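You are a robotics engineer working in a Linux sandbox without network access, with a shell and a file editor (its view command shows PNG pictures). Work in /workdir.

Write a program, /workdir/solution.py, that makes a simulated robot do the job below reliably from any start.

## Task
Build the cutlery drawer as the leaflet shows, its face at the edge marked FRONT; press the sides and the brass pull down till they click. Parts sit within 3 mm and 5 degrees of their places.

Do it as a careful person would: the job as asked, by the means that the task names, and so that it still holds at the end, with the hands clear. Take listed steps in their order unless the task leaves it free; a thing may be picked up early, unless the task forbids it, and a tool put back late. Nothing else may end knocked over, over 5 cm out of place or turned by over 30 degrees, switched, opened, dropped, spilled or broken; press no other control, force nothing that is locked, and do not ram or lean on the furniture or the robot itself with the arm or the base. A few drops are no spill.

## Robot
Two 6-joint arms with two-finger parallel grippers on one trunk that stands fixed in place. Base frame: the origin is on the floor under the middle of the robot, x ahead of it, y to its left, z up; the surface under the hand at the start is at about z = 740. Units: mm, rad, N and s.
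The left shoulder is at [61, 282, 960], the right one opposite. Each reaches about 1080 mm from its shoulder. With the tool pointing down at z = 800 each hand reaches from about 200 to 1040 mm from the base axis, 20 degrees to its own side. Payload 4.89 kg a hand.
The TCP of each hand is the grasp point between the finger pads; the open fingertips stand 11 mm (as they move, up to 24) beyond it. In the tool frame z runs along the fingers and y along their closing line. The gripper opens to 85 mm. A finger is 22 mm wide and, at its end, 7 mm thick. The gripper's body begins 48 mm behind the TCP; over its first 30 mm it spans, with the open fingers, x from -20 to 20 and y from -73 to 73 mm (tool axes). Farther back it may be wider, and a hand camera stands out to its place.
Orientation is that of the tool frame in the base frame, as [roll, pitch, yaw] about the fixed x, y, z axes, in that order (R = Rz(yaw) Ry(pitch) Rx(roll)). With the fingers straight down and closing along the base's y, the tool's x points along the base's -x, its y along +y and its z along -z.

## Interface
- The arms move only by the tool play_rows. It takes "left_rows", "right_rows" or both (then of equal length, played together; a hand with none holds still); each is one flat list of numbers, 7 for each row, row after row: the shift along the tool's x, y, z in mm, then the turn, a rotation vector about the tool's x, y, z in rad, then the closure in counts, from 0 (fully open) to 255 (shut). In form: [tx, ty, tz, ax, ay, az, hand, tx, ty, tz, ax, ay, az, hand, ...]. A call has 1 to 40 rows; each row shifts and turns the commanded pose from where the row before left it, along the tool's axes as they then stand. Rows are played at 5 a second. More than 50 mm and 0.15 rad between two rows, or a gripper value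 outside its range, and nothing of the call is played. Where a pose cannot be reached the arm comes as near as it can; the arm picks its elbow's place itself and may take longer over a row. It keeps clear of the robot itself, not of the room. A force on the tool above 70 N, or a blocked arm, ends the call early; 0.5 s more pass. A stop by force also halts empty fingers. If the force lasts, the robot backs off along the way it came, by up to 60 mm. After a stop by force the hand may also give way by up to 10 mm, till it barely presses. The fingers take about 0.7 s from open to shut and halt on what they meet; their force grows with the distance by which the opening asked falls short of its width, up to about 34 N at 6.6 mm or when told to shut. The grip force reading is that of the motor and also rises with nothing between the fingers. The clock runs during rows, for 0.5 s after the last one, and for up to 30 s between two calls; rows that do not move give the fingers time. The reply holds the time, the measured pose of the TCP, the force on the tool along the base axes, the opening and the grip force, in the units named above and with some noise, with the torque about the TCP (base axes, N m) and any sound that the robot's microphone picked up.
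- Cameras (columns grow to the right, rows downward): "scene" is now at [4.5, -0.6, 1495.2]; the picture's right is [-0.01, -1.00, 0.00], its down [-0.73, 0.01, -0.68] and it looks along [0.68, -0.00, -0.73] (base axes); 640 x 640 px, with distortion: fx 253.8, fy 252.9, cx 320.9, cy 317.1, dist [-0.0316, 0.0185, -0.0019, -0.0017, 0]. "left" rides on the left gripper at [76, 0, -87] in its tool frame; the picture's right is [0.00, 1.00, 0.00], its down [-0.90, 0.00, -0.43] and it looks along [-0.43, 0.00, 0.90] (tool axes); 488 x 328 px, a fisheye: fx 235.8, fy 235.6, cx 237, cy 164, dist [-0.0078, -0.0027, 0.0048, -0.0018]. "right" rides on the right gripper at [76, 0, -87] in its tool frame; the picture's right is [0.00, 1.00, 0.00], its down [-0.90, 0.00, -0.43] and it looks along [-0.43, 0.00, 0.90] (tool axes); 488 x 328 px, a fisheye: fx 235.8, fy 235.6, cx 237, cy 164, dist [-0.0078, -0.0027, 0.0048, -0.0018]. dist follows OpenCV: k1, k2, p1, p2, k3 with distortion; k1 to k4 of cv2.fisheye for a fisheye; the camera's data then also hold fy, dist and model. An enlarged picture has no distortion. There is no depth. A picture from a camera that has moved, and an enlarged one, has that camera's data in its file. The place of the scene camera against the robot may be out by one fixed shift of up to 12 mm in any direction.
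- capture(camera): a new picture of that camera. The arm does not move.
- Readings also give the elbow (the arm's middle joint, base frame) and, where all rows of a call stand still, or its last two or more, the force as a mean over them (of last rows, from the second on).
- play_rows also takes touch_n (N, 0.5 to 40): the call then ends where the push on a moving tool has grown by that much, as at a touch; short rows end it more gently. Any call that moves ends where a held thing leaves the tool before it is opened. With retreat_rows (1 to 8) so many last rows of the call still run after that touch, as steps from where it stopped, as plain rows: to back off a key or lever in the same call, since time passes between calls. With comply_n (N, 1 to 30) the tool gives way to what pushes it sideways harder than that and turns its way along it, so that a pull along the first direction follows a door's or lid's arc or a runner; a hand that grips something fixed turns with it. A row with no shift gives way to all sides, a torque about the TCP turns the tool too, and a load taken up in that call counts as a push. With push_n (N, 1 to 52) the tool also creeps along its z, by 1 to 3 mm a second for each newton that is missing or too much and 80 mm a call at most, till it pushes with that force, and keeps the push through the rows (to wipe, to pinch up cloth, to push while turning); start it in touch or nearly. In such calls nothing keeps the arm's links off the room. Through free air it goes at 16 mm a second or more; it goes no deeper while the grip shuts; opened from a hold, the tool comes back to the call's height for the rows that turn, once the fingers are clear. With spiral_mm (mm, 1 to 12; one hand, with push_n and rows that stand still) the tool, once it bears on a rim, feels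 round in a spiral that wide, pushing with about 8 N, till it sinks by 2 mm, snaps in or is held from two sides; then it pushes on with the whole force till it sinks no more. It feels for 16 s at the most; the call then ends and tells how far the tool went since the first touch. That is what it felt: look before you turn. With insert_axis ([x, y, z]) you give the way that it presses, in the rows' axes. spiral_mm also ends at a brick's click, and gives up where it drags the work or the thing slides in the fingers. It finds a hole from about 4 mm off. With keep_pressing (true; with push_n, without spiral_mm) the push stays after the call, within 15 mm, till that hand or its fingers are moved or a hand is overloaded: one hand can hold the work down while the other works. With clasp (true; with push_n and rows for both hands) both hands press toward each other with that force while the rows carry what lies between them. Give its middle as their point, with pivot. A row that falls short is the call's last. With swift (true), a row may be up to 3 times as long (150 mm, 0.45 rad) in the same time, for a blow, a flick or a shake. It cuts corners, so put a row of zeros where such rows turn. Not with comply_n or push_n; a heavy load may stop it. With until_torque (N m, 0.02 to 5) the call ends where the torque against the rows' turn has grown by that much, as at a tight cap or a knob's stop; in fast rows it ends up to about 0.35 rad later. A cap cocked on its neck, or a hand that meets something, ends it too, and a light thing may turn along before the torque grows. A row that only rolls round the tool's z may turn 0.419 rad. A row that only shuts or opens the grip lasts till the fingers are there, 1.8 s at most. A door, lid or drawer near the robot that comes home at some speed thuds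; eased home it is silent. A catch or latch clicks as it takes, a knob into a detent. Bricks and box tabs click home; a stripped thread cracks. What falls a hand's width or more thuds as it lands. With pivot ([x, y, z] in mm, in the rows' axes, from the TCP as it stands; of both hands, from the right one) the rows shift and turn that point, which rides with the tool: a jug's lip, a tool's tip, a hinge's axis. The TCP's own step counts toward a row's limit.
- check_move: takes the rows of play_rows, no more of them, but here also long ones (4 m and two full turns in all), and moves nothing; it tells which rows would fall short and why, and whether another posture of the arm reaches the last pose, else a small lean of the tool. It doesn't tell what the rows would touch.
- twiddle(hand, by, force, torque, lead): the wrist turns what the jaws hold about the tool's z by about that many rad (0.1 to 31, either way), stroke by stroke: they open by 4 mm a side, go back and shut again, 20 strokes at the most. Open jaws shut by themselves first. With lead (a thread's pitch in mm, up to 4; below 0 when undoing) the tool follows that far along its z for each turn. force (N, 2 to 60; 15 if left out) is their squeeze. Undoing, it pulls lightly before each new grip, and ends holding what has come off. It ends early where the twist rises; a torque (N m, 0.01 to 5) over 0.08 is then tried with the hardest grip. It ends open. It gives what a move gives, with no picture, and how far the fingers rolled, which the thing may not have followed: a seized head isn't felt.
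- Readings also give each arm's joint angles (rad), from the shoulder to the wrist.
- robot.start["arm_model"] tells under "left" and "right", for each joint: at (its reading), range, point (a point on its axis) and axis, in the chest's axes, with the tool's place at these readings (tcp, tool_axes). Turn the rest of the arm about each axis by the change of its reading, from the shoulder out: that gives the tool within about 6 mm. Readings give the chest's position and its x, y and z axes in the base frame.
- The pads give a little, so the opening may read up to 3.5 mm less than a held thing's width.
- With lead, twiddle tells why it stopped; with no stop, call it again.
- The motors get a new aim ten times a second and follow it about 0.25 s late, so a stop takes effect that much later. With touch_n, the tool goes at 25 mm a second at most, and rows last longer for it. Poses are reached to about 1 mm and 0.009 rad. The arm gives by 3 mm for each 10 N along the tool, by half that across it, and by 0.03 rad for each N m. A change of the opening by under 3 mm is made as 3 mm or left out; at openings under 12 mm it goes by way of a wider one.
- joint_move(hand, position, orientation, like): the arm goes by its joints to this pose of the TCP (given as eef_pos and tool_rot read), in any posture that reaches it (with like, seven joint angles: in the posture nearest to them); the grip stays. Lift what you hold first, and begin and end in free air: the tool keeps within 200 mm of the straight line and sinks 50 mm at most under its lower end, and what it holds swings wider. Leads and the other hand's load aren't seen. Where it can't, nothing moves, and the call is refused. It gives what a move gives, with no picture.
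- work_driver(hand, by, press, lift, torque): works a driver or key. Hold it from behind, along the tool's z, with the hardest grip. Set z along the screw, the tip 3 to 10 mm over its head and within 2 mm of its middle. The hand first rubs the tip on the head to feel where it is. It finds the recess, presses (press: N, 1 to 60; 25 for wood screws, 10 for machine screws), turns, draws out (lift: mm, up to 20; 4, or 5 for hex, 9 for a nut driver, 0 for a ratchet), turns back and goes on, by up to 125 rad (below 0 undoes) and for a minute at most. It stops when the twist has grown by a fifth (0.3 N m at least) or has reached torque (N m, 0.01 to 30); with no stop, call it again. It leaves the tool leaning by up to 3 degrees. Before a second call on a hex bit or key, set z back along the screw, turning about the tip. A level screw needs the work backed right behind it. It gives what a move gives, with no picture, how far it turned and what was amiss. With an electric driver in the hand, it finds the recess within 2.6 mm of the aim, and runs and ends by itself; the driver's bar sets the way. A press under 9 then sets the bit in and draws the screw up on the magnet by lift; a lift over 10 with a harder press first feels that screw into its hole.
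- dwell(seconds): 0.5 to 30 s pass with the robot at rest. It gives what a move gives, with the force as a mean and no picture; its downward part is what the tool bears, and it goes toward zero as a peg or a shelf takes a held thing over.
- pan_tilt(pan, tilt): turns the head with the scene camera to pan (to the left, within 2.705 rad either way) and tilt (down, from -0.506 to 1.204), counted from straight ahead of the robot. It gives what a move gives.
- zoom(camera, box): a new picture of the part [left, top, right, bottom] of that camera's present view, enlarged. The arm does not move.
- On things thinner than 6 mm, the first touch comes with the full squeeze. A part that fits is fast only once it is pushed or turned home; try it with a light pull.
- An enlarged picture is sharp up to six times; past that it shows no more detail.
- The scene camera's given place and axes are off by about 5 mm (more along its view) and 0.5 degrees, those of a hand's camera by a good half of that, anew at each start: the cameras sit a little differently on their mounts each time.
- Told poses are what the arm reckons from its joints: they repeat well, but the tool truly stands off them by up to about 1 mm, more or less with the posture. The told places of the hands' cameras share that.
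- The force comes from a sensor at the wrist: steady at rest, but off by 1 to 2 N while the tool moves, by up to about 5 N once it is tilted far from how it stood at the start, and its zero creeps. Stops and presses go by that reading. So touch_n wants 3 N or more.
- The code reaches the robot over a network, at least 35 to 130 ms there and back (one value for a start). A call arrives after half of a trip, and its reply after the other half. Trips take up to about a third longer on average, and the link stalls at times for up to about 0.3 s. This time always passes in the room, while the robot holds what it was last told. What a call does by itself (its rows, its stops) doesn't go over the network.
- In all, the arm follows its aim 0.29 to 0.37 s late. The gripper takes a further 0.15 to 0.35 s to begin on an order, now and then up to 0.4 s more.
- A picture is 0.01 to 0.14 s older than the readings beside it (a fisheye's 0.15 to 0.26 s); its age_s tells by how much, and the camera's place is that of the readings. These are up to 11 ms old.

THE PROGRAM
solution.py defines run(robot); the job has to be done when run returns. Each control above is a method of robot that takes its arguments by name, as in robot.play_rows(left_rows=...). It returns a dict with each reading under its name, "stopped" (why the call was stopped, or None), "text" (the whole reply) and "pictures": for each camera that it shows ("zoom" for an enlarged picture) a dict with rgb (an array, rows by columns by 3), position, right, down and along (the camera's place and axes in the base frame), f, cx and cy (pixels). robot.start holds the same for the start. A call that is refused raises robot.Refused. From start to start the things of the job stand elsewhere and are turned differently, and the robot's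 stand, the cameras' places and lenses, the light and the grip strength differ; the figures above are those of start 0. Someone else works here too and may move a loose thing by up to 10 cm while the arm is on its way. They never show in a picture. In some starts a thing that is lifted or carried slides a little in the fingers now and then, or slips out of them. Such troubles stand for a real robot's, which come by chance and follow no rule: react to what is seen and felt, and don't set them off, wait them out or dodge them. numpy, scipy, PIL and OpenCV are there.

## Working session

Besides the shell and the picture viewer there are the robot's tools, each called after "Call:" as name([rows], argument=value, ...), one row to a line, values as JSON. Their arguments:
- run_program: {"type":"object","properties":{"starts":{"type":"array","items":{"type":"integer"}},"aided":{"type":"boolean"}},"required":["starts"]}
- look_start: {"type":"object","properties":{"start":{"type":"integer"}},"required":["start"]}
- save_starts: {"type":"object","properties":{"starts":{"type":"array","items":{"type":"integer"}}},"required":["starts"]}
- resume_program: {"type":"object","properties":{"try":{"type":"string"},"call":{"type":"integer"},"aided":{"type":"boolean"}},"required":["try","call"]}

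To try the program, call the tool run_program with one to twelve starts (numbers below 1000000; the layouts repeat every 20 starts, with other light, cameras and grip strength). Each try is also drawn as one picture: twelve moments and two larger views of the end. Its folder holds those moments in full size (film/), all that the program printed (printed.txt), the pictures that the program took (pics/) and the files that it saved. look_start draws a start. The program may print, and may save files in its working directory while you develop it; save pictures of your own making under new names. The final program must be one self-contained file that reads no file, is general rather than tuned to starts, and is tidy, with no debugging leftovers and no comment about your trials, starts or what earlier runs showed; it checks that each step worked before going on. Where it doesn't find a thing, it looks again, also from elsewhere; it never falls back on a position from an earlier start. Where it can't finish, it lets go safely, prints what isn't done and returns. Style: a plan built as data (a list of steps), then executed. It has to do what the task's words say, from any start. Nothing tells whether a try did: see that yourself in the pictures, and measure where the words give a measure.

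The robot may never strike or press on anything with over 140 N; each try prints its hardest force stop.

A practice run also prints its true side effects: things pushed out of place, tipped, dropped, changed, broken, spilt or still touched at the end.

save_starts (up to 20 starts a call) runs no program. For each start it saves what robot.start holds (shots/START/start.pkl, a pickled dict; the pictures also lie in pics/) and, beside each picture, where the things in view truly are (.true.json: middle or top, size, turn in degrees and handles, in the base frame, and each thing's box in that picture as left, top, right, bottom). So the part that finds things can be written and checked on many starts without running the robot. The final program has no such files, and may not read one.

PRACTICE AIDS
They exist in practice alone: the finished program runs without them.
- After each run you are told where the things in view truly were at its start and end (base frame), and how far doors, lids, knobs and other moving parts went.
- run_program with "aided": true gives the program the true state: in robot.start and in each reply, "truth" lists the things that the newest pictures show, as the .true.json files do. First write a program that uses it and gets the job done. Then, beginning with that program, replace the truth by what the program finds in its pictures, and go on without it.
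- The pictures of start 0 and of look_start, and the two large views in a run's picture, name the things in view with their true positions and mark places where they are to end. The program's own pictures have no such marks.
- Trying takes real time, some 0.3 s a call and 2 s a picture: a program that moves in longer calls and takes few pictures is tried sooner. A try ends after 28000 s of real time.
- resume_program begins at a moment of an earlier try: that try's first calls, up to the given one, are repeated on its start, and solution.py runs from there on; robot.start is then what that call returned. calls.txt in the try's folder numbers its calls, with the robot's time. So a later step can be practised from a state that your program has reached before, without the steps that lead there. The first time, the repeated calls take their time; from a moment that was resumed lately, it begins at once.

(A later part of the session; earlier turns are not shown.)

```bash
cd /workdir; cat src/50_arm.py src/60_world.py
```

```text
# ---------------------------------------------------------------------------------------------
# The arms
# ---------------------------------------------------------------------------------------------

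FULL_OPENING = 85.0
POINT_DOWN = np.diag([-1.0, 1.0, -1.0, 1.0])
CAMERA_MOUNT = shift(76, 0, -87) @ spin(Y, -0.445)
TURN_LIMIT = 3.02
LINK_WIDTHS = np.array([120.0, 115.0, 95.0, 90.0, 90.0, 85.0])


def tip_reach(opening):
    """How far the fingertips stand beyond the TCP."""
    return 24.0 - 57.0 * (1 - np.sqrt(1 - ((opening / 2 - 6.5) / 57.0) ** 2))


@lru_cache(maxsize=None)
def gripper_boxes(opening):
    """The gripper with its camera, in the tool frame; the first four boxes are the fingers."""
    pad, tip = opening / 2, tip_reach(opening)
    knuckle = 57 + 5 * opening / FULL_OPENING, -63 - 24 * opening / FULL_OPENING
    layers = [(11, pad, pad + 7.5, tip - 38, tip),
              (11, pad + 3, pad + 13, tip - 38, tip - 10),
              (14, pad, pad + 21, tip - 45, tip - 38),
              (14, pad, pad + 31.5, tip - 57, tip - 45),
              (19, 7 + pad / 4, pad + 20, -60, tip - 50),
              (20, 0, knuckle[0] + 7, -95, -56)]
    spans = [(-x, x, side * y0, side * y1, z0, z1)
             for x, y0, y1, z0, z1 in layers for side in (-1, 1)]
    couplers = Boxes.bars([(0, side * (pad + 25.5), tip - 51) for side in (-1, 1)],
                          [(0, side * knuckle[0], knuckle[1]) for side in (-1, 1)], 13, 22)
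    body = Boxes.spans(*spans, (-19, 19, -36, 36, -62, -51), (-30, 30, -42, 42, -88, -64),
                       (-40, 40, -44, 44, -200, -88), (-58, -30, -18, 18, -126, -79))
    camera = Boxes.spans((-13, 13, -16, 16, -30, -1), (-48, -13, -7, 7, -24, -11))
    return body + couplers + camera.at(CAMERA_MOUNT)


def look_down(place, yaw=0.0):
    return shift(*place) @ spin(Z, yaw) @ POINT_DOWN


@dataclass
class Posture:
    """How an arm stands: its reach to spare, its last joint's angle and its links' ends."""
    spare: float
    turn: float
    links: np.ndarray

    @property
    def feasible(self):
        return self.spare > -2 and abs(self.turn) < TURN_LIMIT

    @property
    def easy(self):
        """Whether there is room left for corrections."""
        return self.spare > 4 and abs(self.turn) < TURN_LIMIT - 0.05

    @property
    def strain(self):
        return max(0, 30 - self.spare) / 25 + 10 * max(0, abs(self.turn) - TURN_LIMIT + 0.2)

    def boxes(self):
        return Boxes.bars(self.links[:-1], self.links[1:], LINK_WIDTHS, LINK_WIDTHS, X + 0.3 * Y)


class Arm:
    """One arm: its kinematics, its moves and its load, whose pose in the tool frame is the hold."""

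    def __init__(self, link, side):
        self.link, self.side = link, side
        self.sign = 1.0 if side == "left" else -1.0
        model = link.readings["arm_model"][side]
        points, across = np.array(model["point"]), unit(np.array(model["axis"][1]))
        in_plane = points - np.outer((points - points[0]) @ across, across)
        tool_z = np.array(model["tool_axes"])[2]
        wrist_axis = np.array(model["axis"][5])
        wrist = points[5] + wrist_axis * ((points[6] - points[5]) @ wrist_axis)
        self.base = np.array(link.readings["chest position"]) + points[0]
        self.upper = np.linalg.norm(in_plane[3] - in_plane[1])
        self.fore = np.linalg.norm(in_plane[4] - in_plane[3])
        self.offset = (wrist - points[0]) @ across
        self.wrist_length = abs((wrist - points[4]) @ wrist_axis)
        self.tool_length = abs((model["tcp"] - wrist) @ tool_z)
        self.aim, self.closure = self.pose, 0
        self.load, self.hold, self.grasp = None, None, None

    @property
    def pose(self):
        pose = shift(*self.link.readings[f"{self.side}_eef_pos"])
        angles = self.link.readings[f"{self.side}_tool_rot"]
        pose[:3, :3] = Rotation.from_euler("xyz", angles).as_matrix()
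        return pose

    @property
    def opening(self):
        return self.link.readings[f"{self.side}_gripper_width"]

    @property
    def force(self):
        return np.array(self.link.readings[f"{self.side}_force"])

    @property
    def moment(self):
        return np.array(self.link.readings[f"{self.side}_moment"])

    def boxes(self):
        return gripper_boxes(round(self.opening)).at(self.pose) + self.posture(self.pose).boxes()

    def moving(self):
        """The boxes of the gripper and its load, in the tool frame."""
        gripper = gripper_boxes(round(self.opening))
        return gripper + self.load.shape.boxes.at(self.hold) if self.load else gripper

    def posture(self, pose):
        """The elbow-up posture that gives this pose."""
        wrist = pose[:3, 3] - self.tool_length * pose[:3, 2] - self.base
        radius = max(np.hypot(*wrist[:2]), 200.0)
        azimuth = np.arctan2(wrist[1], wrist[0]) - np.arcsin(self.offset / radius)
        ahead = np.array([np.cos(azimuth), np.sin(azimuth), 0.0])
        across = np.array([-ahead[1], ahead[0], 0.0])
        tool_ahead, tool_up = pose[:3, 2] @ ahead, pose[2, 2]
        bend = np.hypot(tool_ahead, tool_up)
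        wrist_axis = (tool_ahead * Z - tool_up * ahead) / max(bend, 1e-6)
        end = wrist - self.wrist_length * wrist_axis - self.offset * across
        span = np.linalg.norm(end)
        spare = min(self.upper + self.fore - 4 - span, span - 260, 400 * (bend - 0.45))
        cosine = (span ** 2 + self.upper ** 2 - self.fore ** 2) / (2 * span * self.upper)
        rise = np.arctan2(end[2], end @ ahead) + np.arccos(np.clip(cosine, -1, 1))
        elbow = self.upper * (np.cos(rise) * ahead + np.sin(rise) * Z)
        inside = self.offset * across
        links = self.base + np.array([inside, elbow + inside, elbow, end, end + inside, wrist,
                                      wrist + 140 * pose[:3, 2]])
        turn = np.arctan2(wrist_axis @ pose[:3, 1], -wrist_axis @ pose[:3, 0])
        return Posture(spare, turn, links)

    def way(self, start, goal, step=45.0, turn_step=0.13):
        """Poses on the straight way to the goal; the wrist turns round the side it has room on."""
        axis = np.cross(start[:3, 2], goal[:3, 2])
        swing = unit(axis) * np.arctan2(np.linalg.norm(axis), start[:3, 2] @ goal[:3, 2])
        twist = heading(inverse(make_pose(turn=swing) @ start) @ goal)
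        by_joint = self.posture(goal).turn - self.posture(start).turn
        twist += 2 * np.pi * round((by_joint - twist) / (2 * np.pi))
        travel = goal[:3, 3] - start[:3, 3]
        count = int(max(1, np.ceil(np.linalg.norm(travel) / step),
                        np.ceil(np.hypot(twist, np.linalg.norm(swing)) / turn_step)))
        return [moved_to(make_pose(turn=swing * t) @ start @ spin(Z, twist * t),
                         start[:3, 3] + travel * t) for t in np.arange(1, count + 1) / count]

    def rows(self, poses):
        """The rows that lead through the poses, with the aim that each one leaves."""
        rows, aims, aim = [], [], self.aim
        for pose in poses:
            step = difference(pose, aim)
            step = np.r_[step[:3].round(1), step[3:].round(4)]
            aim = aim @ make_pose(step[:3], step[3:])
            rows.append([*map(float, step), self.closure])
            aims.append(aim)
        return rows, aims

    def play(self, poses, **options):
        """Move through the poses; returns why the move was stopped, or None."""
        for first in range(0, len(poses), 40):
            rows, aims = self.rows(poses[first:first + 40])
            reply = self.link.call("play_rows", **{f"{self.side}_rows": sum(rows, [])}, **options)
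            self.aim = self.pose if reply["stopped"] or "push_n" in options else aims[-1]
            if self.load:
                self.follow_load(reply["stopped"] or "")
            if reply["stopped"]:
                return reply["stopped"]
        return None

    def follow_load(self, stop):
        self.load.pose = self.pose @ self.hold
        if "left the tool" in stop or self.opening < self.grasp.width - 4.5:
            part, self.load = self.load, None
            part.lose()
            raise Setback(f"the {part.name} slipped out of the {self.side} hand")

    def move(self, *goals, step=45.0):
        """Go through free air, on straight ways through the goals, and come to rest at the last."""
        poses = [self.aim]
        for goal in goals:
            poses += self.way(poses[-1], goal, step)
        for _ in range(3):
            stopped = self.play(poses[1:] + poses[-1:])
            if stopped:
                raise Setback(f"the {self.side} hand was stopped: {stopped}")
            astray = np.abs(difference(self.pose, goals[-1]))
            if astray[:3].max() < 1.0 and astray[3:].max() < 0.009:
                return
            self.aim = self.pose
            poses = [self.aim, *self.way(self.aim, goals[-1])]
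        if astray[:3].max() > 6:
            raise Setback(f"the {self.side} hand fell short of its goal")

    def touch(self, goal, force):
        """Go slowly toward the goal; returns whether something was met on the way."""
        return self.play(self.way(self.aim, goal, 4.0), touch_n=force) is not None

    def set_opening(self, opening):
        closure = int(round(255 * (1 - np.clip(opening / FULL_OPENING, 0, 1))))
        if closure != self.closure:
            self.closure = closure
            self.play([self.aim])


class Link:
    """The line to the robot; it keeps the newest readings and what was heard."""

    def __init__(self, robot):
        self.robot = robot
        self.readings = dict(robot.start)
        self.clicks = 0

    def call(self, control, **arguments):
        try:
            reply = getattr(self.robot, control)(**arguments)
        except self.robot.Refused as refusal:
            raise Setback(f"{control} was refused: {refusal}") from refusal
        self.readings.update(reply)
        heard = reply["text"].partition("heard:")[2]
        self.clicks += "snap" in heard or "click" in heard
        return reply


# ---------------------------------------------------------------------------------------------
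# What is known of the things on the table
# ---------------------------------------------------------------------------------------------

RACK_FLOOR, RACK_HEIGHT = 10.0, 22.0


def seat(name, x, y, foot=12.0, yaw=0.0):
    """A part's pose in the bottom's frame: x to the right, y away from the edge marked FRONT."""
    return shift(x, y, foot - 6 + SHAPES[name].half[2]) @ spin(Z, yaw)


@dataclass(eq=False)
class Part:
    """A thing with its pose, None while that isn't known, and its seat once it is built in."""
    name: str
    pose: np.ndarray = None
    seat: np.ndarray = None
    last_pose: np.ndarray = None
    clicked: bool = False

    @property
    def shape(self):
        return SHAPES[self.name]

    def boxes(self):
        return self.shape.boxes.at(self.pose)

    def lose(self):
        self.last_pose, self.pose, self.seat = self.pose, None, None


def joined(boxes):
    return sum(boxes, Boxes())


def upright(shape, pose):
    """Of the poses that leave the shape alike, the one whose z points most upward."""
    return max((pose @ turn for turn in shape.symmetries), key=lambda alike: round(alike[2, 2], 1))


def squared(pose):
    """The pose, turned so that the axis that is nearest to the upright is truly upright."""
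    axis = pose[:3, np.abs(pose[2, :3]).argmax()]
    turn = np.cross(axis * np.sign(axis[2]), Z)
    return moved_to(spin(unit(turn), np.arcsin(np.linalg.norm(turn))) @ pose, pose[:3, 3])


def nearest_alike(shape, pose, other):
    """Of the poses that leave the shape alike, the one nearest to the other."""
    return min((pose @ turn for turn in shape.symmetries), key=lambda alike: apart(shape, alike, other))


def apart(shape, pose, other):
    """How far the shape's corners move, at the most, from one pose to the other."""
    corners = shape.hull.corners()[0]
    return np.linalg.norm(carry(pose, corners) - carry(other, corners), axis=1).max()


def rack_slot(shape, pose):
    """The piece of rack under a part that stands in one."""
    foot = pose[2, 3] - shape.half[2] - TABLE
    if abs(pose[2, 2]) < 0.999 or abs(foot - RACK_FLOOR) > 3.5 or shape.half[1] > 10:
        return Boxes()
    length, width = min(shape.half[0] + 5, 66), shape.half[1] + 8
    slot = Boxes.spans((-length, length, -width, width, 0, RACK_HEIGHT))
    return slot.at(shift(*pose[:2, 3], TABLE) @ spin(Z, heading(pose)))


class World:
    """The parts, the leaflet, the racks and the table's extent."""

    def __init__(self, names):
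        self.bottom, self.leaflet = Part("bottom", seat=np.eye(4)), Part("leaflet")
        self.parts = [self.bottom] + [Part(name) for name in names]
        self.racks = Boxes()
        self.table = np.array([[400.0, -650.0], [1300.0, 650.0]])

    @property
    def built(self):
        return [part for part in self.parts if part.seat is not None]

    @property
    def loose(self):
        return [part for part in self.parts if part.seat is None and part.pose is not None]

    def solids(self, without=()):
        """The boxes of the parts and the leaflet."""
        boxes = joined(part.boxes() for part in self.parts
                       if part.pose is not None and part not in without)
        if self.leaflet.pose is None or self.leaflet in without:
            return boxes
        foot = self.leaflet.pose @ shift(z=-self.leaflet.shape.half[2])
        prop = Boxes.spans((-215, 215, 80, 220, 0, 110)).at(
            shift(*foot[:3, 3]) @ spin(Z, heading(foot)))
        return boxes + self.leaflet.boxes().grown(10) + prop

    def obstacles(self, without=()):
        return self.solids(without) + self.racks

    def racked(self, part):
        slot = rack_slot(part.shape, part.pose)
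        return len(slot) > 0 and slot.grown(-6).gap(self.racks) < 0

    def on_table(self, boxes, margin):
        return within(self.table + [[margin], [-margin]], boxes.corners()).all()

    def around(self, place, distance):
        """The region of the table that lies round a place."""
        return np.clip(place[:2] + [[-distance], [distance]], *self.table)

    def set_drawer(self, pose):
        for part in self.built:
            part.pose = pose @ part.seat

    def drawer(self):
        """The bottom and what is built on it, as one shape without the edges in its joints."""
        shape = copy.copy(self.bottom.shape)
        solids = [part.shape.boxes.at(part.seat) for part in self.built]
        shape.boxes, shape.edges = joined(solids), shape.edges[:0]
        for index, part in enumerate(self.built):
            edges = part.shape.edges.at(part.seat)
            others = joined(solids[:index] + solids[index + 1:]).grown(1.5)
            shape.edges += edges[~others.contain(edges.points)]
        return shape

    def imagined(self):
        """A copy to try plans in."""
        other = copy.copy(self)
        other.parts = [copy.copy(part) for part in self.parts]
        other.bottom = other.parts[0]
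        return other
```

```bash
cd /workdir; cat src/70_planning.py src/75_cell.py
```

```text
# ---------------------------------------------------------------------------------------------
# Planning of grasps, ways and places
# ---------------------------------------------------------------------------------------------

WIDEST_GRASP = 70.0
GRASP_DEPTHS = (32.0, 24.0, 17.0, 13.5)
GRASP_TILTS = (0.0, -0.17, 0.17, -0.35, 0.35, -0.52, 0.52, -0.7, 0.7)
GRASP_OFFSETS = (0.0, -20.0, 20.0, -40.0, 40.0, -70.0, 70.0)
TRAVEL_MARGIN = 20.0


@dataclass
class Grasp:
    """The tool's pose in the part's frame, the width held and the opening to come with."""
    tool: np.ndarray
    width: float
    opening: int
    cost: float


@lru_cache(maxsize=None)
def grasps(name, axis, sign):
    """The grasps that come at the shape along one of its axes, the firmest first."""
    shape, found = SHAPES[name], []
    inward = sign * np.eye(3)[axis]
    for centre, half in zip(shape.holds.centres, shape.holds.halves):
        deepest = 2 * half[axis] - 2
        depths = sorted({min(depth, deepest) for depth in GRASP_DEPTHS})
        for closing, flip in itertools.product({0, 1, 2} - {axis}, (1, -1)):
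            width, across = 2 * half[closing], flip * np.eye(3)[closing]
            along = np.cross(across, inward)
            frame = np.eye(4)
            frame[:3] = np.column_stack([along, across, inward, centre - half[axis] * inward])
            for depth, tilt, offset in itertools.product(depths, GRASP_TILTS, GRASP_OFFSETS):
                if width > WIDEST_GRASP or abs(offset) > max(abs(half @ along) - 25, 0):
                    continue
                tip = shift(offset + depth / 2 * np.tan(tilt), 0, depth - 11 * abs(np.sin(tilt)))
                tool = frame @ tip @ spin(Y, tilt) @ shift(z=-tip_reach(width))
                cost = (6 * abs(tilt) + abs(offset) / 14 + (depths[-1] - depth) / 7
                        + abs(centre @ across) / 20)
                found.append(Grasp(tool, width, int(width + (18 if width > 15 else 14)), cost))
                found.append(Grasp(tool, width, int(width + 8), cost + 1.5))
    return sorted(found, key=lambda grasp: grasp.cost)


def grasps_from_above(part):
    axis = int(np.abs(part.pose[2, :3]).argmax())
    return grasps(part.name, axis, -np.sign(part.pose[2, axis]))


def raised(pose, height):
    return shift(z=height) @ pose


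def clearance(boxes, obstacles):
    return min(boxes.gap(obstacles), boxes.lowest() - TABLE)


def free_height(boxes, obstacles, margin):
    """How far the boxes have to rise to be clear of the obstacles."""
    return next((height for height in np.arange(margin, 200.0, 2.0)
                 if boxes.at(shift(z=height)).gap(obstacles) >= margin), 200.0)


def holder(arms, part):
    return next((arm for arm in arms if arm.load is part), None)


class Spot:
    """A pose at which a part is to be taken or let go, with the obstacles there."""

    def __init__(self, shape, pose, obstacles):
        self.pose, self.own, self.obstacles = pose, shape.boxes.at(pose), obstacles
        self.lift = free_height(self.own, obstacles, 6.0) + 12

    def cost(self, arm, grasp):
        """What it costs the arm to use this grasp here; infinite if it can't."""
        tool, strain = self.pose @ grasp.tool, 0.0
        for pose in (tool, raised(tool, self.lift), tool @ shift(z=-60)):
            posture = arm.posture(pose)
            strain = max(strain, posture.strain)
            if tool[2, 2] > -0.7 or not posture.easy:
                return np.inf
        gripper = gripper_boxes(grasp.opening)
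        if (gripper.at(tool).gap(self.own) < 1
                or gripper_boxes(round(grasp.width)).at(tool).lowest() < TABLE + 1):
            return np.inf
        room = min(gripper.at(tool @ shift(z=-back)).gap(self.obstacles) for back in (0, 20, 45))
        return strain + max(0, 6 - room) / 2 if room > 1.2 else np.inf


@dataclass
class Transfer:
    """Which arm holds a part, how, and the pose at which it takes it or lets go of it."""
    arm: Arm
    grasp: Grasp
    goal: np.ndarray
    cost: float


def ways_to_hold(arms, obstacles, part):
    """The ways to take the part where it is, the firmest first; or the way it is held."""
    arm = holder(arms, part)
    if arm:
        yield Transfer(arm, replace(arm.grasp, tool=inverse(arm.hold), cost=0.0), part.pose, 0.0)
        return
    spot = Spot(part.shape, part.pose, obstacles)
    for grasp, arm in itertools.product(grasps_from_above(part), arms):
        cost = grasp.cost + spot.cost(arm, grasp)
        if np.isfinite(cost):
            yield Transfer(arm, grasp, part.pose, cost)


def plan_transfer(arms, world, part, goal, holds=None):
    """The best way to take the part to the goal, or to a pose that is alike; None if there is none."""
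    obstacles = world.obstacles(without=[part])
    spots = [Spot(part.shape, goal @ turn, obstacles) for turn in part.shape.symmetries]
    best = Transfer(None, None, None, np.inf)
    for hold in ways_to_hold(arms, obstacles, part) if holds is None else holds:
        arm, grasp = hold.arm, hold.grasp
        if grasp.cost > best.cost:
            break
        for spot in spots:
            turns = [arm.posture(pose @ grasp.tool).turn for pose in (part.pose, spot.pose)]
            cost = hold.cost + spot.cost(arm, grasp) + 0.15 * abs(turns[1] - turns[0])
            if cost < best.cost:
                best = Transfer(arm, grasp, spot.pose, cost)
    return best if best.arm else None


def varied(holds, count):
    """The best of the holds, but only one for each place and slant of a hand."""
    chosen = {}
    for hold in sorted(holds, key=lambda hold: hold.cost):
        tool = hold.grasp.tool
        mark = *np.rint(tool[:3, :3].ravel() * 2), *np.rint(tool[:3, 3] @ tool[:3, :2] / 15)
        chosen.setdefault((hold.arm.side, *mark), hold)
    return list(chosen.values())[:count]


def plan_meeting(world, part, giver, taker):
    """A pose of the part above the table at which both hands can hold it; None if there is none."""
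    tools = giver.grasp.tool, taker.grasp.tool
    across = unit(carry(tools[1], -240 * Z) - carry(tools[0], -240 * Z))
    down = tools[0][:3, 2] + tools[1][:3, 2] - 0.1 * tools[0][:3, 0]
    ahead = unit(np.cross(down, across))
    frame = np.eye(4)
    frame[:3, :3] = np.column_stack([ahead, across, np.cross(ahead, across)])
    facing = spin(Z, np.pi * (giver.arm.sign > 0)) @ inverse(frame)
    obstacles = world.obstacles(without=[part])
    leans = sorted(itertools.product((0, -0.4, 0.4), (0, -0.4, 0.4), (0, -0.4, 0.4, -0.8, 0.8)),
                   key=np.linalg.norm)
    for height, lean, ahead in itertools.product((140, 190, 250), leans, (170, 90)):
        pose = make_pose((world.table[0, 0] + ahead, 0, TABLE + height), lean) @ facing
        sides = []
        for hold in (giver, taker):
            poses = [pose @ hold.grasp.tool @ shift(z=-back) for back in (0, 110)]
            postures = [hold.arm.posture(tool) for tool in poses]
            if all(posture.easy and posture.strain < 0.5 for posture in postures):
                sides.append((joined(gripper_boxes(hold.grasp.opening).at(tool) for tool in poses),
                              joined(posture.boxes() for posture in postures)))
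        if len(sides) == 2 and sides[0][1].gap(sides[1][1]) > 30 and clearance(
                joined([*sides[0], *sides[1], part.shape.boxes.at(pose)]), obstacles) > 30:
            return pose
    return None


def plan_handover(arms, world, part, goal):
    """How one hand takes the part, where it passes it on, and how the other takes it to the goal."""
    obstacles, takers = world.obstacles(without=[part]), []
    for turn in part.shape.symmetries:
        takers += ways_to_hold(arms, obstacles, Part(part.name, goal @ turn))
    pairs = itertools.product(varied(ways_to_hold(arms, obstacles, part), 60), varied(takers, 60))
    tried = 0
    for giver, taker in sorted(pairs, key=lambda pair: pair[0].cost + pair[1].cost):
        hands = (joined(gripper_boxes(hold.grasp.opening).at(hold.grasp.tool @ shift(z=-back))
                        for back in (0, 25, 50)) for hold in (giver, taker))
        if giver.arm is not taker.arm and tried < 30 and Boxes.gap(*hands, 13.0) > 12:
            meeting, tried = plan_meeting(world, part, giver, taker), tried + 1
            if meeting is not None:
                return giver, meeting, taker
    return None


def finished_drawer(steps):
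    return SHAPES["bottom"].boxes + joined(SHAPES[step.part].boxes.at(step.seat) for step in steps)


def reach_to_spare(arm, name, pose, lift):
    """The arm's spare reach with the tool pointing down at the part's top, lifted."""
    return arm.posture(look_down(pose[:3, 3] + (SHAPES[name].half[2] + lift) * Z)).spare


def swept(boxes, start, goal):
    """The boxes at several points of a straight push from the start to the goal."""
    return joined(boxes.at(moved_to(start, place))
                  for place in np.linspace(start[:3, 3], goal[:3, 3], 5))


def in_the_way(world, site, steps):
    """The loose parts that would hinder the bottom's way to the site or the work there."""
    path = swept(world.bottom.shape.boxes, world.bottom.pose, site)
    drawer = finished_drawer(steps).at(site)
    return [part for part in world.loose if not world.racked(part)
            and (part.boxes().gap(path) < 12 or part.boxes().gap(drawer, 80) < 50)]


def rehearse(arms, world, site, steps):
    """The cost of all transfers with the bottom at the site."""
    world, total = world.imagined(), 0.0
    for part in in_the_way(world, site, steps):
        part.pose, total = None, total + 3
    world.set_drawer(site)
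    for step in steps:
        parts = [part for part in world.parts if part.name == step.part and part.seat is None]
        if parts[0].pose is not None:
            transfer = plan_transfer(arms, world, parts[0], site @ step.seat)
            total += transfer.cost if transfer else 40 if world.racked(parts[0]) else 10
        parts[0].pose, parts[0].seat = site @ step.seat, step.seat
    return total


def plan_site(arms, world, steps):
    """Where on the table the arms can best build the drawer."""
    start, finished = world.bottom.pose, finished_drawer(steps)
    fixed = world.obstacles(without=[world.bottom] + [p for p in world.loose if not world.racked(p)])
    room = min(world.bottom.boxes().gap(fixed) - 2, 10)
    fetchers = {part.name: [arm for arm in arms if reach_to_spare(arm, part.name, part.pose, 0) > 0]
                for part in world.loose if world.racked(part)}
    options = []
    for dx, dy in itertools.product(range(0, -300, -15), range(-120, 121, 20)):
        site = shift(dx, dy) @ start
        if (dx or dy) and not (world.on_table(world.bottom.shape.boxes.at(site), 10)
                               and swept(world.bottom.shape.boxes, start, site).gap(fixed) > room):
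            continue
        spares = [max(reach_to_spare(arm, step.part, site @ step.seat, 85)
                      for arm in fetchers.get(step.part) or arms) for step in steps]
        cost = (np.maximum(25 - np.array(spares), 0).sum() / 25 + np.hypot(dx, dy) / 100
                + 2 * bool(dx or dy) + max(0, 40 - finished.at(site).gap(fixed)) / 8)
        options.append((cost + 2 * len(in_the_way(world, site, steps)), cost, site))
    options.sort(key=lambda option: option[0])
    best = None
    for _, cost, site in options[:40:2]:
        if best and best[0] < 40 and cost > best[2] + 2:
            break
        total = rehearse(arms, world, site, steps)
        if best is None or total + cost < best[0] + best[2]:
            best = total, site, cost
        if best[0] < 15:
            break
    return best[1]


def plan_parking(arms, world, part, keep_clear, onward=None):
    """A transfer that sets the part down, as it stands, at a free spot; if an onward goal is
    given, at one from which it can be taken there."""
    obstacles = world.obstacles(without=[part])
    holds = varied(ways_to_hold(arms, obstacles, part), 40)
    holds.sort(key=lambda hold: hold.grasp.cost)
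    rest = moved_to(squared(part.pose), (0, 0, 0))
    rest = raised(rest, TABLE - part.shape.boxes.at(rest).lowest())
    spots = [(np.hypot(x - part.pose[0, 3], y - part.pose[1, 3]) + 30 * abs(turn)
              + 2 * max(0, min(np.hypot(x - arm.base[0], y - arm.base[1]) for arm in arms) - 750),
              x, y, turn)
             for x, y, turn in itertools.product(range(440, 960, 25), range(-700, 701, 35),
                                                 np.arange(-3, 5) * np.pi / 4)]
    for margin in (65.0, 40.0, 25.0):
        poses = (shift(x, y) @ spin(Z, turn) @ rest for _, x, y, turn in sorted(spots))
        free = (pose for pose in poses for boxes in [part.shape.hull.at(pose)]
                if world.on_table(boxes, 25) and boxes.gap(obstacles + keep_clear, margin) == margin)
        for pose in itertools.islice(free, 0, 180, 3):
            transfer = plan_transfer(arms, world, part, pose, holds)
            if transfer and (onward is None or plan_transfer(arms, world, part, onward, ways_to_hold(
                    arms, obstacles, Part(part.name, transfer.goal)))):
                return transfer
    return None


def leaning_out(arm, place, lean, turn):
    """The tool at a place, pointing down but for a lean away from the arm's base."""
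    outward = unit((place - arm.base) * (1, 1, 0))
    tool = look_down((0, 0, 0), np.arctan2(outward[1], outward[0]) + turn)
    return moved_to(spin(np.cross(outward, Z), lean) @ tool, place)


def viewpoint(arm, target, distance, turn, obstacles):
    """A pose of the tool, well above the table, from which its camera looks at the target."""
    for lean in np.arange(0, 0.85, 0.05):
        pose = leaning_out(arm, target, lean, turn)
        pose = moved_to(pose, 2 * target - carry(pose @ CAMERA_MOUNT, distance * Z))
        pose = raised(pose, max(0, TABLE + 150 - pose[2, 3]))
        if arm.posture(pose).easy and gripper_boxes(FULL_OPENING).at(pose).gap(obstacles) > 25:
            return pose
    return None


def plan_fingertip(arms, places, obstacles):
    """An arm and a pose that sets its shut fingertips on the first of the places, with room to
    carry them on to the others."""
    options = []
    for arm, lean, turn in itertools.product(arms, np.arange(0, 0.55, 0.1), np.arange(-4, 5) * 0.5):
        pose = leaning_out(arm, places[0], lean, turn) @ shift(z=-tip_reach(0))
        poses = [shift(*(place - places[0])) @ pose for place in places]
        postures = [arm.posture(raised(pose, height)) for pose in poses for height in (-15, 30)]
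        if all(posture.easy for posture in postures):
            room = min(gripper_boxes(0).at(raised(pose, 8)).gap(obstacles) for pose in poses)
            cost = (8 * lean + max(posture.strain for posture in postures) + max(0, 6 - room)
                    + 0.1 * abs(postures[0].turn - arm.posture(arm.pose).turn)
                    + np.linalg.norm(arm.pose[:3, 3] - places[0]) / 400)
            options.append((cost, arm, pose))
    if not options:
        raise Setback("no hand reaches the place to press on")
    return min(options, key=lambda option: option[0])[1:]


def within_reach(arm, pose):
    """The pose, drawn toward the arm's base till the arm reaches it."""
    inward = unit((arm.base - pose[:3, 3]) * (1, 1, 0))
    for distance in range(0, 400, 10):
        nearer = shift(*(distance * inward)) @ pose
        if arm.posture(nearer).spare > 8:
            return nearer
    return pose


def plan_route(arm, start, goal, moving, obstacles):
    """Poses to go through to the goal, low but clear of the obstacles.  The moving boxes are
    those of the gripper and its load, in the tool frame."""
    ends = [(end[:3, 3], max(clearance(moving.at(end), obstacles), 0)) for end in (start, goal)]

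    def free(pose):
        posture = arm.posture(pose)
        wanted = min(gap - 1 + max(0, np.linalg.norm(pose[:3, 3] - place) - 60) / 4
                     for place, gap in ends)
        return (posture.feasible and posture.boxes().gap(obstacles) > 10
                and clearance(moving.at(pose), obstacles) >= min(wanted, TRAVEL_MARGIN))

    def passable(corners):
        ways = (arm.way(first, second, 25.0, 0.12) for first, second in zip(corners, corners[1:]))
        return all(free(pose) for way in ways for pose in way)

    if passable([start, goal]):
        return [goal]
    for height in np.arange(min(start[2, 3], goal[2, 3]), 1150, 12.0):
        first, last = (within_reach(arm, raised(end, max(0, height - end[2, 3])))
                       for end in (start, goal))
        way = arm.way(first, last)
        middle = way[len(way) // 2]
        detour = shift(*(100 * unit((arm.base - middle[:3, 3]) * (1, 1, 0)))) @ middle
        for corners in ([first, last, goal], [first, detour, last, goal]):
            if passable([start, *corners]):
                return corners
    raise Setback(f"the {arm.side} hand has no clear way")


# ---------------------------------------------------------------------------------------------
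# The robot in its surroundings
# ---------------------------------------------------------------------------------------------

HAND_MOUNT = (1.8, 1.8, 4.5, 0.004, 0.004, 0.004)
SCENE_MOUNT = (10.0, 10.0, 12.0, 0.01, 0.01, 0.01)
HAND_DRIFT = (0.3, 0.4, 0.6, 0.001, 0.001, 0.001)
SCENE_DRIFT = (1.5, 1.5, 2.0, 0.0005, 0.0005, 0.002)
REST_PLACE = np.array([420.0, 680.0, 1030.0])


class Cell:
    """The arms, the cameras and what is known of the table."""

    def __init__(self, robot, names):
        self.link, self.world = Link(robot), World(names)
        self.arms = [Arm(self.link, side) for side in HANDS]
        self.mounts = {side: Estimate(np.eye(4), HAND_MOUNT) for side in HANDS}
        self.mounts["scene"] = Estimate(np.eye(4), SCENE_MOUNT)
        self.overview = self.picture(robot.start["pictures"]["scene"], "scene")

    def other(self, arm):
        return self.arms[1 - self.arms.index(arm)]

    def picture(self, data, camera):
        return Picture(data, self.mounts[camera], joined(arm.boxes() for arm in self.arms))

    def capture(self, arm):
        reply = self.link.call("capture", camera=arm.side)
        return self.picture(reply["pictures"][arm.side], arm.side)

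    def zoom(self, camera, view, points):
        """An enlarged picture of the part of the camera's view that shows the points."""
        pixels = view.project(points)
        low, high = pixels.min(0), pixels.max(0)
        size = np.clip((high - low).max() + 6, view.size.max() / 7, view.size.min())
        corner = np.clip((low + high - size) / 2, 0, view.size - size)
        box = [int(value) for value in (*corner, *(corner + size))]
        return self.picture(self.link.call("zoom", camera=camera, box=box)["pictures"]["zoom"], camera)

    def from_afar(self, place, radius):
        """The scene camera's picture of what lies within the radius of a place."""
        return self.zoom("scene", self.overview, place + radius * np.array([X, -X, Y, -Y]))

    def close_ups(self, arm, part, from_afar=False):
        """The hand's picture of the part, enlarged too if that is small.  With the scene camera's
        picture added, both cameras get mounts of their own that may be fitted to agree."""
        pictures = [self.capture(arm)]
        corners = part.shape.hull.at(part.pose).grown(12).corners()[0]
        if np.ptp(pictures[0].project(corners), axis=0).max() < 150:
            pictures.append(self.zoom(arm.side, pictures[0], corners))
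        if from_afar:
            mount = Estimate(self.mounts[arm.side].pose, HAND_DRIFT)
            for picture in pictures:
                picture.mount = mount
            pictures.append(self.from_afar(part.pose[:3, 3] - 20 * Z, part.shape.half[0] + 60))
            pictures[-1].mount = Estimate(self.mounts["scene"].pose, SCENE_DRIFT)
        return pictures

    def travel(self, arm, goal):
        """Move the arm, with its load, clear of all that is known."""
        obstacles = self.world.obstacles(without=[arm.load]) + self.other(arm).boxes()
        arm.move(*plan_route(arm, arm.aim, goal, arm.moving(), obstacles))

    def rest(self, arm):
        """Take the arm out of the way."""
        pose = look_down(REST_PLACE * (1, arm.sign, 1))
        if np.linalg.norm(arm.pose[:3, 3] - pose[:3, 3]) > 20:
            self.travel(arm, pose)

    def engage(self, arm):
        """Leave the table to this arm."""
        self.rest(self.other(arm))

    def view(self, arm, target, distance, turn=0.0):
        """A picture of the target by the arm's camera, or None if the arm can't get there."""
        pose = viewpoint(arm, target, distance, turn, self.world.obstacles())
        if pose is None:
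            return None
        self.engage(arm)
        self.travel(arm, pose)
        return self.capture(arm)

    def nearest(self, place):
        """The arms, the one nearer to the place first."""
        return sorted(self.arms, key=lambda arm: np.linalg.norm(arm.base - place))
```

```bash
cd /workdir; cat src/80_survey.py
```

```text
# ---------------------------------------------------------------------------------------------
# Finding things
# ---------------------------------------------------------------------------------------------

SURE, LIKELY, DOUBTFUL = 0.72, 0.6, 0.48
FLOATING = (12.0, 12.0, 12.0, 0.01, 0.01, 0.06)
CLOSE = (4.0, 4.0, 2.0, 0.03, 0.03, 0.04)
SLIDING = (5.0, 5.0, 0.3, 0.001, 0.001, 0.03)
SEARCH_ORDER = ("inner front", "back", "face", "till", "right side", "left side", "cross divider",
                "long divider", "short divider", "pull")


def usual_rests(name):
    """How the part stands on the table or in a rack."""
    half = SHAPES[name].half
    return [shift(z=TABLE + floor + half[2]) for floor in (0, RACK_FLOOR)[:1 + (half[1] < 10)]]


def odd_rests(name, floors):
    """How the thing may lie or lean, rolled about its length, at these heights above the table."""
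    shape = SHAPES[name]
    rolls = np.arange(4 if len(shape.symmetries) > 2 else 8) * np.pi / 4
    return [shift(z=TABLE + floor - shape.boxes.at(spin(X, roll)).lowest()) @ spin(X, roll)
            for roll in rolls for floor in floors]


def search(world, part, pictures, rests, spread, region=None):
    """The best finding of the part in the pictures, or None."""
    known = world.solids(without=[part]).grown(1.5)
    rivals = [other.name for other in world.parts
              if other.pose is None and other.name == LOOKALIKES.get(part.name)]
    region = world.table if region is None else region
    poses = candidates(pictures, part.shape, rests, spread, known, region, 6)
    return identify(part.name, poses, pictures, spread, known, rivals)


def accept(part, finding, least):
    if finding and finding.score >= least:
        part.pose = upright(part.shape, finding.pose)
    return part.pose is not None


def tiles(cell):
    """Enlarged pictures of the whole table."""
    (front, right), (_, left) = cell.world.table
    return [cell.from_afar(np.array([front + 270, y, TABLE]), 280)
            for y in np.linspace(right + 190, left - 190, 5)]


def sweep(cell):
    """Pictures from the hands, of one piece of the table after the other."""
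    for x, y in ((780, 350), (780, -350), (1000, -380), (1000, 380), (560, 400), (560, 0),
                 (560, -400), (950, 0), (850, -600), (850, 600)):
        place = np.array([x, y, TABLE])
        picture = cell.view(cell.nearest(place)[0], place, 330)
        if picture:
            yield picture


def ink(picture, pose, known):
    """The shares of print and of hidden spots on the strip where the word FRONT would be."""
    points = carry(pose, np.mgrid[-70:70:1.0, -105:-65:1.0, 6:7].transpose(1, 2, 3, 0)[:, :, 0])
    pixels = picture.project(points)
    hidden = (known + picture.arms.grown(4)).hide(picture.eye, points.reshape(-1, 3))
    seen = picture.shows(pixels) & ~hidden.reshape(points.shape[:2])
    light = picture.sample(picture.smooth.mean(2), pixels)
    ground = cv2.morphologyEx(light, cv2.MORPH_CLOSE, np.ones((11, 11), np.uint8))
    return np.mean(seen & (light < 0.87 * ground)), np.mean(~seen)


def turn_to_front(world, pictures):
    """Turn the bottom's frame so that the printed edge is its front; returns whether the print
    itself was seen."""
    known = world.solids(without=[world.bottom]).grown(5)
    poses = [world.bottom.pose, end_for_end(world.bottom.pose)]
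    shares = np.array([np.mean([ink(picture, pose, known) for picture in pictures], 0)
                       for pose in poses])
    world.bottom.pose = poses[np.argmax(shares @ (1, 0.01))]
    return shares[:, 0].max() > 0.015


def calibrate(cell, far_pictures):
    """Find the bottom, and on it how the cameras sit on their mounts.  Returns the pictures."""
    world, bottom = cell.world, cell.world.bottom
    finding = search(world, bottom, far_pictures, usual_rests("bottom"), FLOATING)
    if not accept(bottom, finding, 0.3):
        raise Setback("the drawer's bottom isn't to be seen")
    place = np.r_[bottom.pose[:2, 3], TABLE + bottom.shape.half[2]]
    bottom.pose = shift(*place) @ spin(Z, heading(bottom.pose))
    pictures = []
    for arm in cell.arms:
        for distance, turn in ((330, -0.3), (280, -1.4), (250, 0.9)):
            pictures.append(cell.view(arm, place, distance, arm.sign * turn))
    pictures = [picture for picture in pictures if picture]
    estimate = Estimate(bottom.pose, (15, 15, 0.3, 0.001, 0.001, 0.05))
    near, far = ([Sighting(picture, bottom.shape, estimate, Boxes()) for picture in group]
                 for group in (pictures, far_pictures))
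    fit(near, [estimate], (30, 15, 8))
    fit(near, [estimate, *(cell.mounts[side] for side in HANDS)], (8, 4, 2, 1))
    fit(far, [cell.mounts["scene"]], (30, 15, 8, 4, 2, 1))
    if judge(pictures, bottom.shape, estimate.pose, Boxes()).score < 0.3:
        raise Setback("the hands' cameras don't show the drawer's bottom where it seemed to be")
    bottom.pose = estimate.pose
    return pictures


def find_leaflet(world, picture):
    """The leaflet leans away from the robot; find where its white foot meets the table."""
    half = world.leaflet.shape.half
    rest = shift(z=TABLE + 6) @ spin(X, -0.62) @ shift(z=half[2])
    rim = np.array([(x, 0, -1) for x in np.linspace(-1, 1, 12)]
                   + [(x, 0, z) for x in (-1, 1) for z in np.linspace(-0.9, -0.5, 4)])
    turns = np.array([spin(Z, yaw - np.pi / 2) @ rest for yaw in np.linspace(-0.3, 0.3, 13)])
    (front, right), (rear, left) = world.table
    places = np.mgrid[front + 200:rear:10, right + 250:left - 250:15, 0:1].reshape(3, -1).T
    rates = np.zeros((len(turns), len(places)))
    for (colour, margin), (row, turn) in itertools.product((("white", -8), ("table", 12)),
                                                           enumerate(turns)):
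        pixels = picture.project(places[:, None] + carry(turn, rim * (half + margin)))
        rates[row] += picture.sample(np.uint8(picture.colours[colour]), pixels).mean(1)
    row, column = np.unravel_index(rates.argmax(), rates.shape)
    pose = shift(*places[column]) @ turns[row]
    world.leaflet.pose = refine([picture], world.leaflet.shape, pose, RESTING, Boxes(), (12, 6)).pose


def find_parts(cell, pictures):
    """Find all parts, the plainest first, with more and more pictures."""
    world, more = cell.world, sweep(cell)

    def missing():
        return [part for name in SEARCH_ORDER for part in world.parts
                if part.name == name and part.pose is None]

    for count, least, odd in ((2, SURE, False), (0, LIKELY, False), (0, SURE, True),
                              (2, LIKELY, False), (0, LIKELY, True), (3, DOUBTFUL, False),
                              (3, LIKELY, True), (0, DOUBTFUL, False), (0, DOUBTFUL, True)):
        pictures = pictures + list(itertools.islice(more, count if missing() else 0))
        found = True
        while found:
            found = [part for part in missing() if accept(part, search(
                world, part, pictures, odd_rests(part.name, (4,)) if odd else usual_rests(part.name),
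                LEANING if odd else RESTING), least)]


def rack_goes_on(slot, pictures, known):
    """Whether the pictures show the long edges of a rack at this slot."""
    along = slot.axes[0][:, 0]
    points = carry(moved_to(np.block([[slot.axes[0], np.zeros((3, 1))], [np.eye(4)[3]]]), slot.centres[0]),
                   np.c_[np.linspace(-50, 50, 12), np.zeros(12), np.full(12, RACK_HEIGHT / 2)])
    edges = Edges(points, np.tile(along, (12, 1)), np.tile(20 * Z, (12, 2, 1)), np.zeros(12, bool))
    clarities = [picture.match(seen, 10)[2] for picture in pictures
                 for seen in [picture.visible(edges, known)] if len(seen.points)]
    return len(clarities) > 0 and np.concatenate(clarities).mean() > 0.6


def map_racks(world, pictures):
    """Note the racks under the parts, with their empty slots."""
    known = world.solids().grown(12)
    for slot in filter(len, [rack_slot(part.shape, part.pose) for part in world.loose]):
        world.racks += slot
        for step in (-20 * slot.axes[0][:, 1], 20 * slot.axes[0][:, 1]):
            beyond = (slot.at(shift(*(count * step))) for count in range(1, 6))
            world.racks += joined(itertools.takewhile(
                lambda empty: rack_goes_on(empty, pictures, known), beyond))


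def map_table(world, pictures):
    """Note how far the table's top reaches."""
    xs, ys = np.arange(300.0, 1400.0, 10.0), np.arange(-950.0, 951.0, 10.0)
    spots = np.stack(np.meshgrid(xs, ys, [TABLE], indexing="ij"), -1)[:, :, 0]
    bare = np.zeros(spots.shape[:2], np.uint8)
    for picture in pictures:
        pixels = picture.project(spots)
        bare |= picture.shows(pixels) & picture.sample(np.uint8(picture.colours["table"]), pixels)
    bare = cv2.morphologyEx(bare, cv2.MORPH_OPEN, np.ones((4, 4), np.uint8))
    labels = cv2.connectedComponents(bare)[1]
    top = (labels > 0) & (np.bincount(labels.ravel())[labels] > 400)
    rows, columns = xs[top.sum(1) > 15], ys[top.sum(0) > 12]
    if min(len(rows), len(columns)) < 40:
        raise Setback("the table isn't to be seen")
    world.table = np.array([[rows[0] + 22, columns[0]], [rows[-1], columns[-1]]])


def survey(cell):
    """Find everything on the table."""
    world = cell.world
    for arm in cell.arms:
        cell.rest(arm)
    whole = cell.from_afar(np.array([750.0, 0.0, TABLE]), 760)
    map_table(world, [whole])
    far_pictures = tiles(cell)
    near_pictures = calibrate(cell, far_pictures)
    map_table(world, [whole])
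    find_leaflet(world, whole)
    find_parts(cell, far_pictures + near_pictures[::3])
    turn_to_front(world, near_pictures)
    map_racks(world, far_pictures)


def find(cell, part):
    """Find a part again that isn't where it was: first near there, then anywhere."""
    world, pictures = cell.world, []
    if part.last_pose is not None:
        place = np.r_[part.last_pose[:2, 3], TABLE + 20]
        region, arms = world.around(place, 260), cell.nearest(place)
        for arm, turn, least in ((arms[0], 0.0, SURE), (arms[0], 1.3, LIKELY), (arms[1], 0.0, LIKELY),
                                 (arms[0], -1.3, DOUBTFUL)):
            picture = cell.view(arm, place, 300, turn)
            if picture:
                pictures += [picture, cell.from_afar(place, 260)]
                findings = [search(world, part, pictures, rests, spread, region) for rests, spread in
                            ((usual_rests(part.name), RESTING), (odd_rests(part.name, (4, 24)), LEANING))]
                if accept(part, max(filter(None, findings), key=lambda f: f.score, default=None), least):
                    return
    for arm in cell.arms:
        cell.rest(arm)
    find_parts(cell, tiles(cell))
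    if part.pose is None:
        raise Setback(f"the {part.name} isn't to be seen")


def confirm(world, part, pictures):
    """Measure a loose part from close by, and make sure that it is what and where it was."""
    twins = [other for other in world.loose if other.name == LOOKALIKES.get(part.name)]
    known, before = world.solids(without=[part]).grown(1.5), part.pose
    finding, square = (identify(part.name, [pose], pictures, spread, known, [twin.name for twin in twins])
                       for pose, spread in ((before, CLOSE), (squared(before), RESTING)))
    if square and (not finding or square.score > finding.score - 0.05):
        finding = square
    if not finding or finding.score < DOUBTFUL:
        for unsure in [part] + ([] if finding else twins):
            unsure.lose()
        raise Setback(f"the {part.name} isn't where it was")
    part.pose = nearest_alike(part.shape, finding.pose, before)
    if apart(part.shape, part.pose, before) > 12:
        raise Setback(f"the {part.name} stands otherwise than it seemed")


def lying(pose):
    """The bottom's pose, laid flat on the table."""
    return shift(*pose[:2, 3], TABLE + SHAPES["bottom"].half[2]) @ spin(Z, heading(pose))


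def measure_drawer(world, pictures):
    """Fit the drawer, as far as it is built, to the pictures; search them if it has moved.
    Returns its sightings."""
    shape, before = world.drawer(), lying(world.bottom.pose)
    known = world.solids(without=world.built).grown(3)
    finding = refine(pictures, shape, before, SLIDING, known, (5.0, 2.5, 1.2, 0.8))
    if finding.score < SURE:
        poses = candidates(pictures, shape, usual_rests("bottom"), RESTING, known,
                           world.around(before[:3, 3], 330), 4)
        poses = [lying(pose if pose[:3, 0] @ before[:3, 0] > 0 else end_for_end(pose)) for pose in poses]
        poses += [before @ shift(*way) for way in 12 * np.array([X, -X, Y, -Y])]
        finding = max([finding] + [refine(pictures, shape, pose, SLIDING, known) for pose in poses],
                      key=lambda found: found.score)
    log('   drawer %.2f' % finding.score)
    if finding.score < DOUBTFUL:
        raise Setback("the drawer isn't where it was")
    world.set_drawer(lying(finding.pose))
    estimate = Estimate(world.bottom.pose, SLIDING)
    return [Sighting(picture, shape, estimate, known) for picture in pictures]


def measure_part(world, part, pictures, pivot, spread, starts, drawer):
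    """Fit the part, from the best of several changes about the pivot, and then together with
    the drawer's sightings and the cameras' mounts.  Returns how well the pictures bear it out."""
    known, fits = world.solids(without=[part]).grown(0.5), []
    for start in starts:
        estimate = Estimate(pivot @ start @ inverse(pivot) @ part.pose, spread, pivot)
        sightings = [Sighting(picture, part.shape, estimate, known) for picture in pictures]
        fit(sightings, [estimate])
        score = judge(pictures, part.shape, estimate.pose, known).score
        fits.append((score - apart(part.shape, estimate.pose, part.pose) / 800, sightings))
    rating, sightings = max(fits, key=lambda fitted: fitted[0])
    unknowns = [estimate for sighting in sightings + drawer
                for estimate in (sighting.estimate, sighting.picture.mount)]
    fit(sightings + drawer, list(dict.fromkeys(unknowns)), (1.5, 0.8))
    part.pose = sightings[0].estimate.pose
    if drawer:
        world.set_drawer(level(drawer[0].estimate.pose))
    return rating
```

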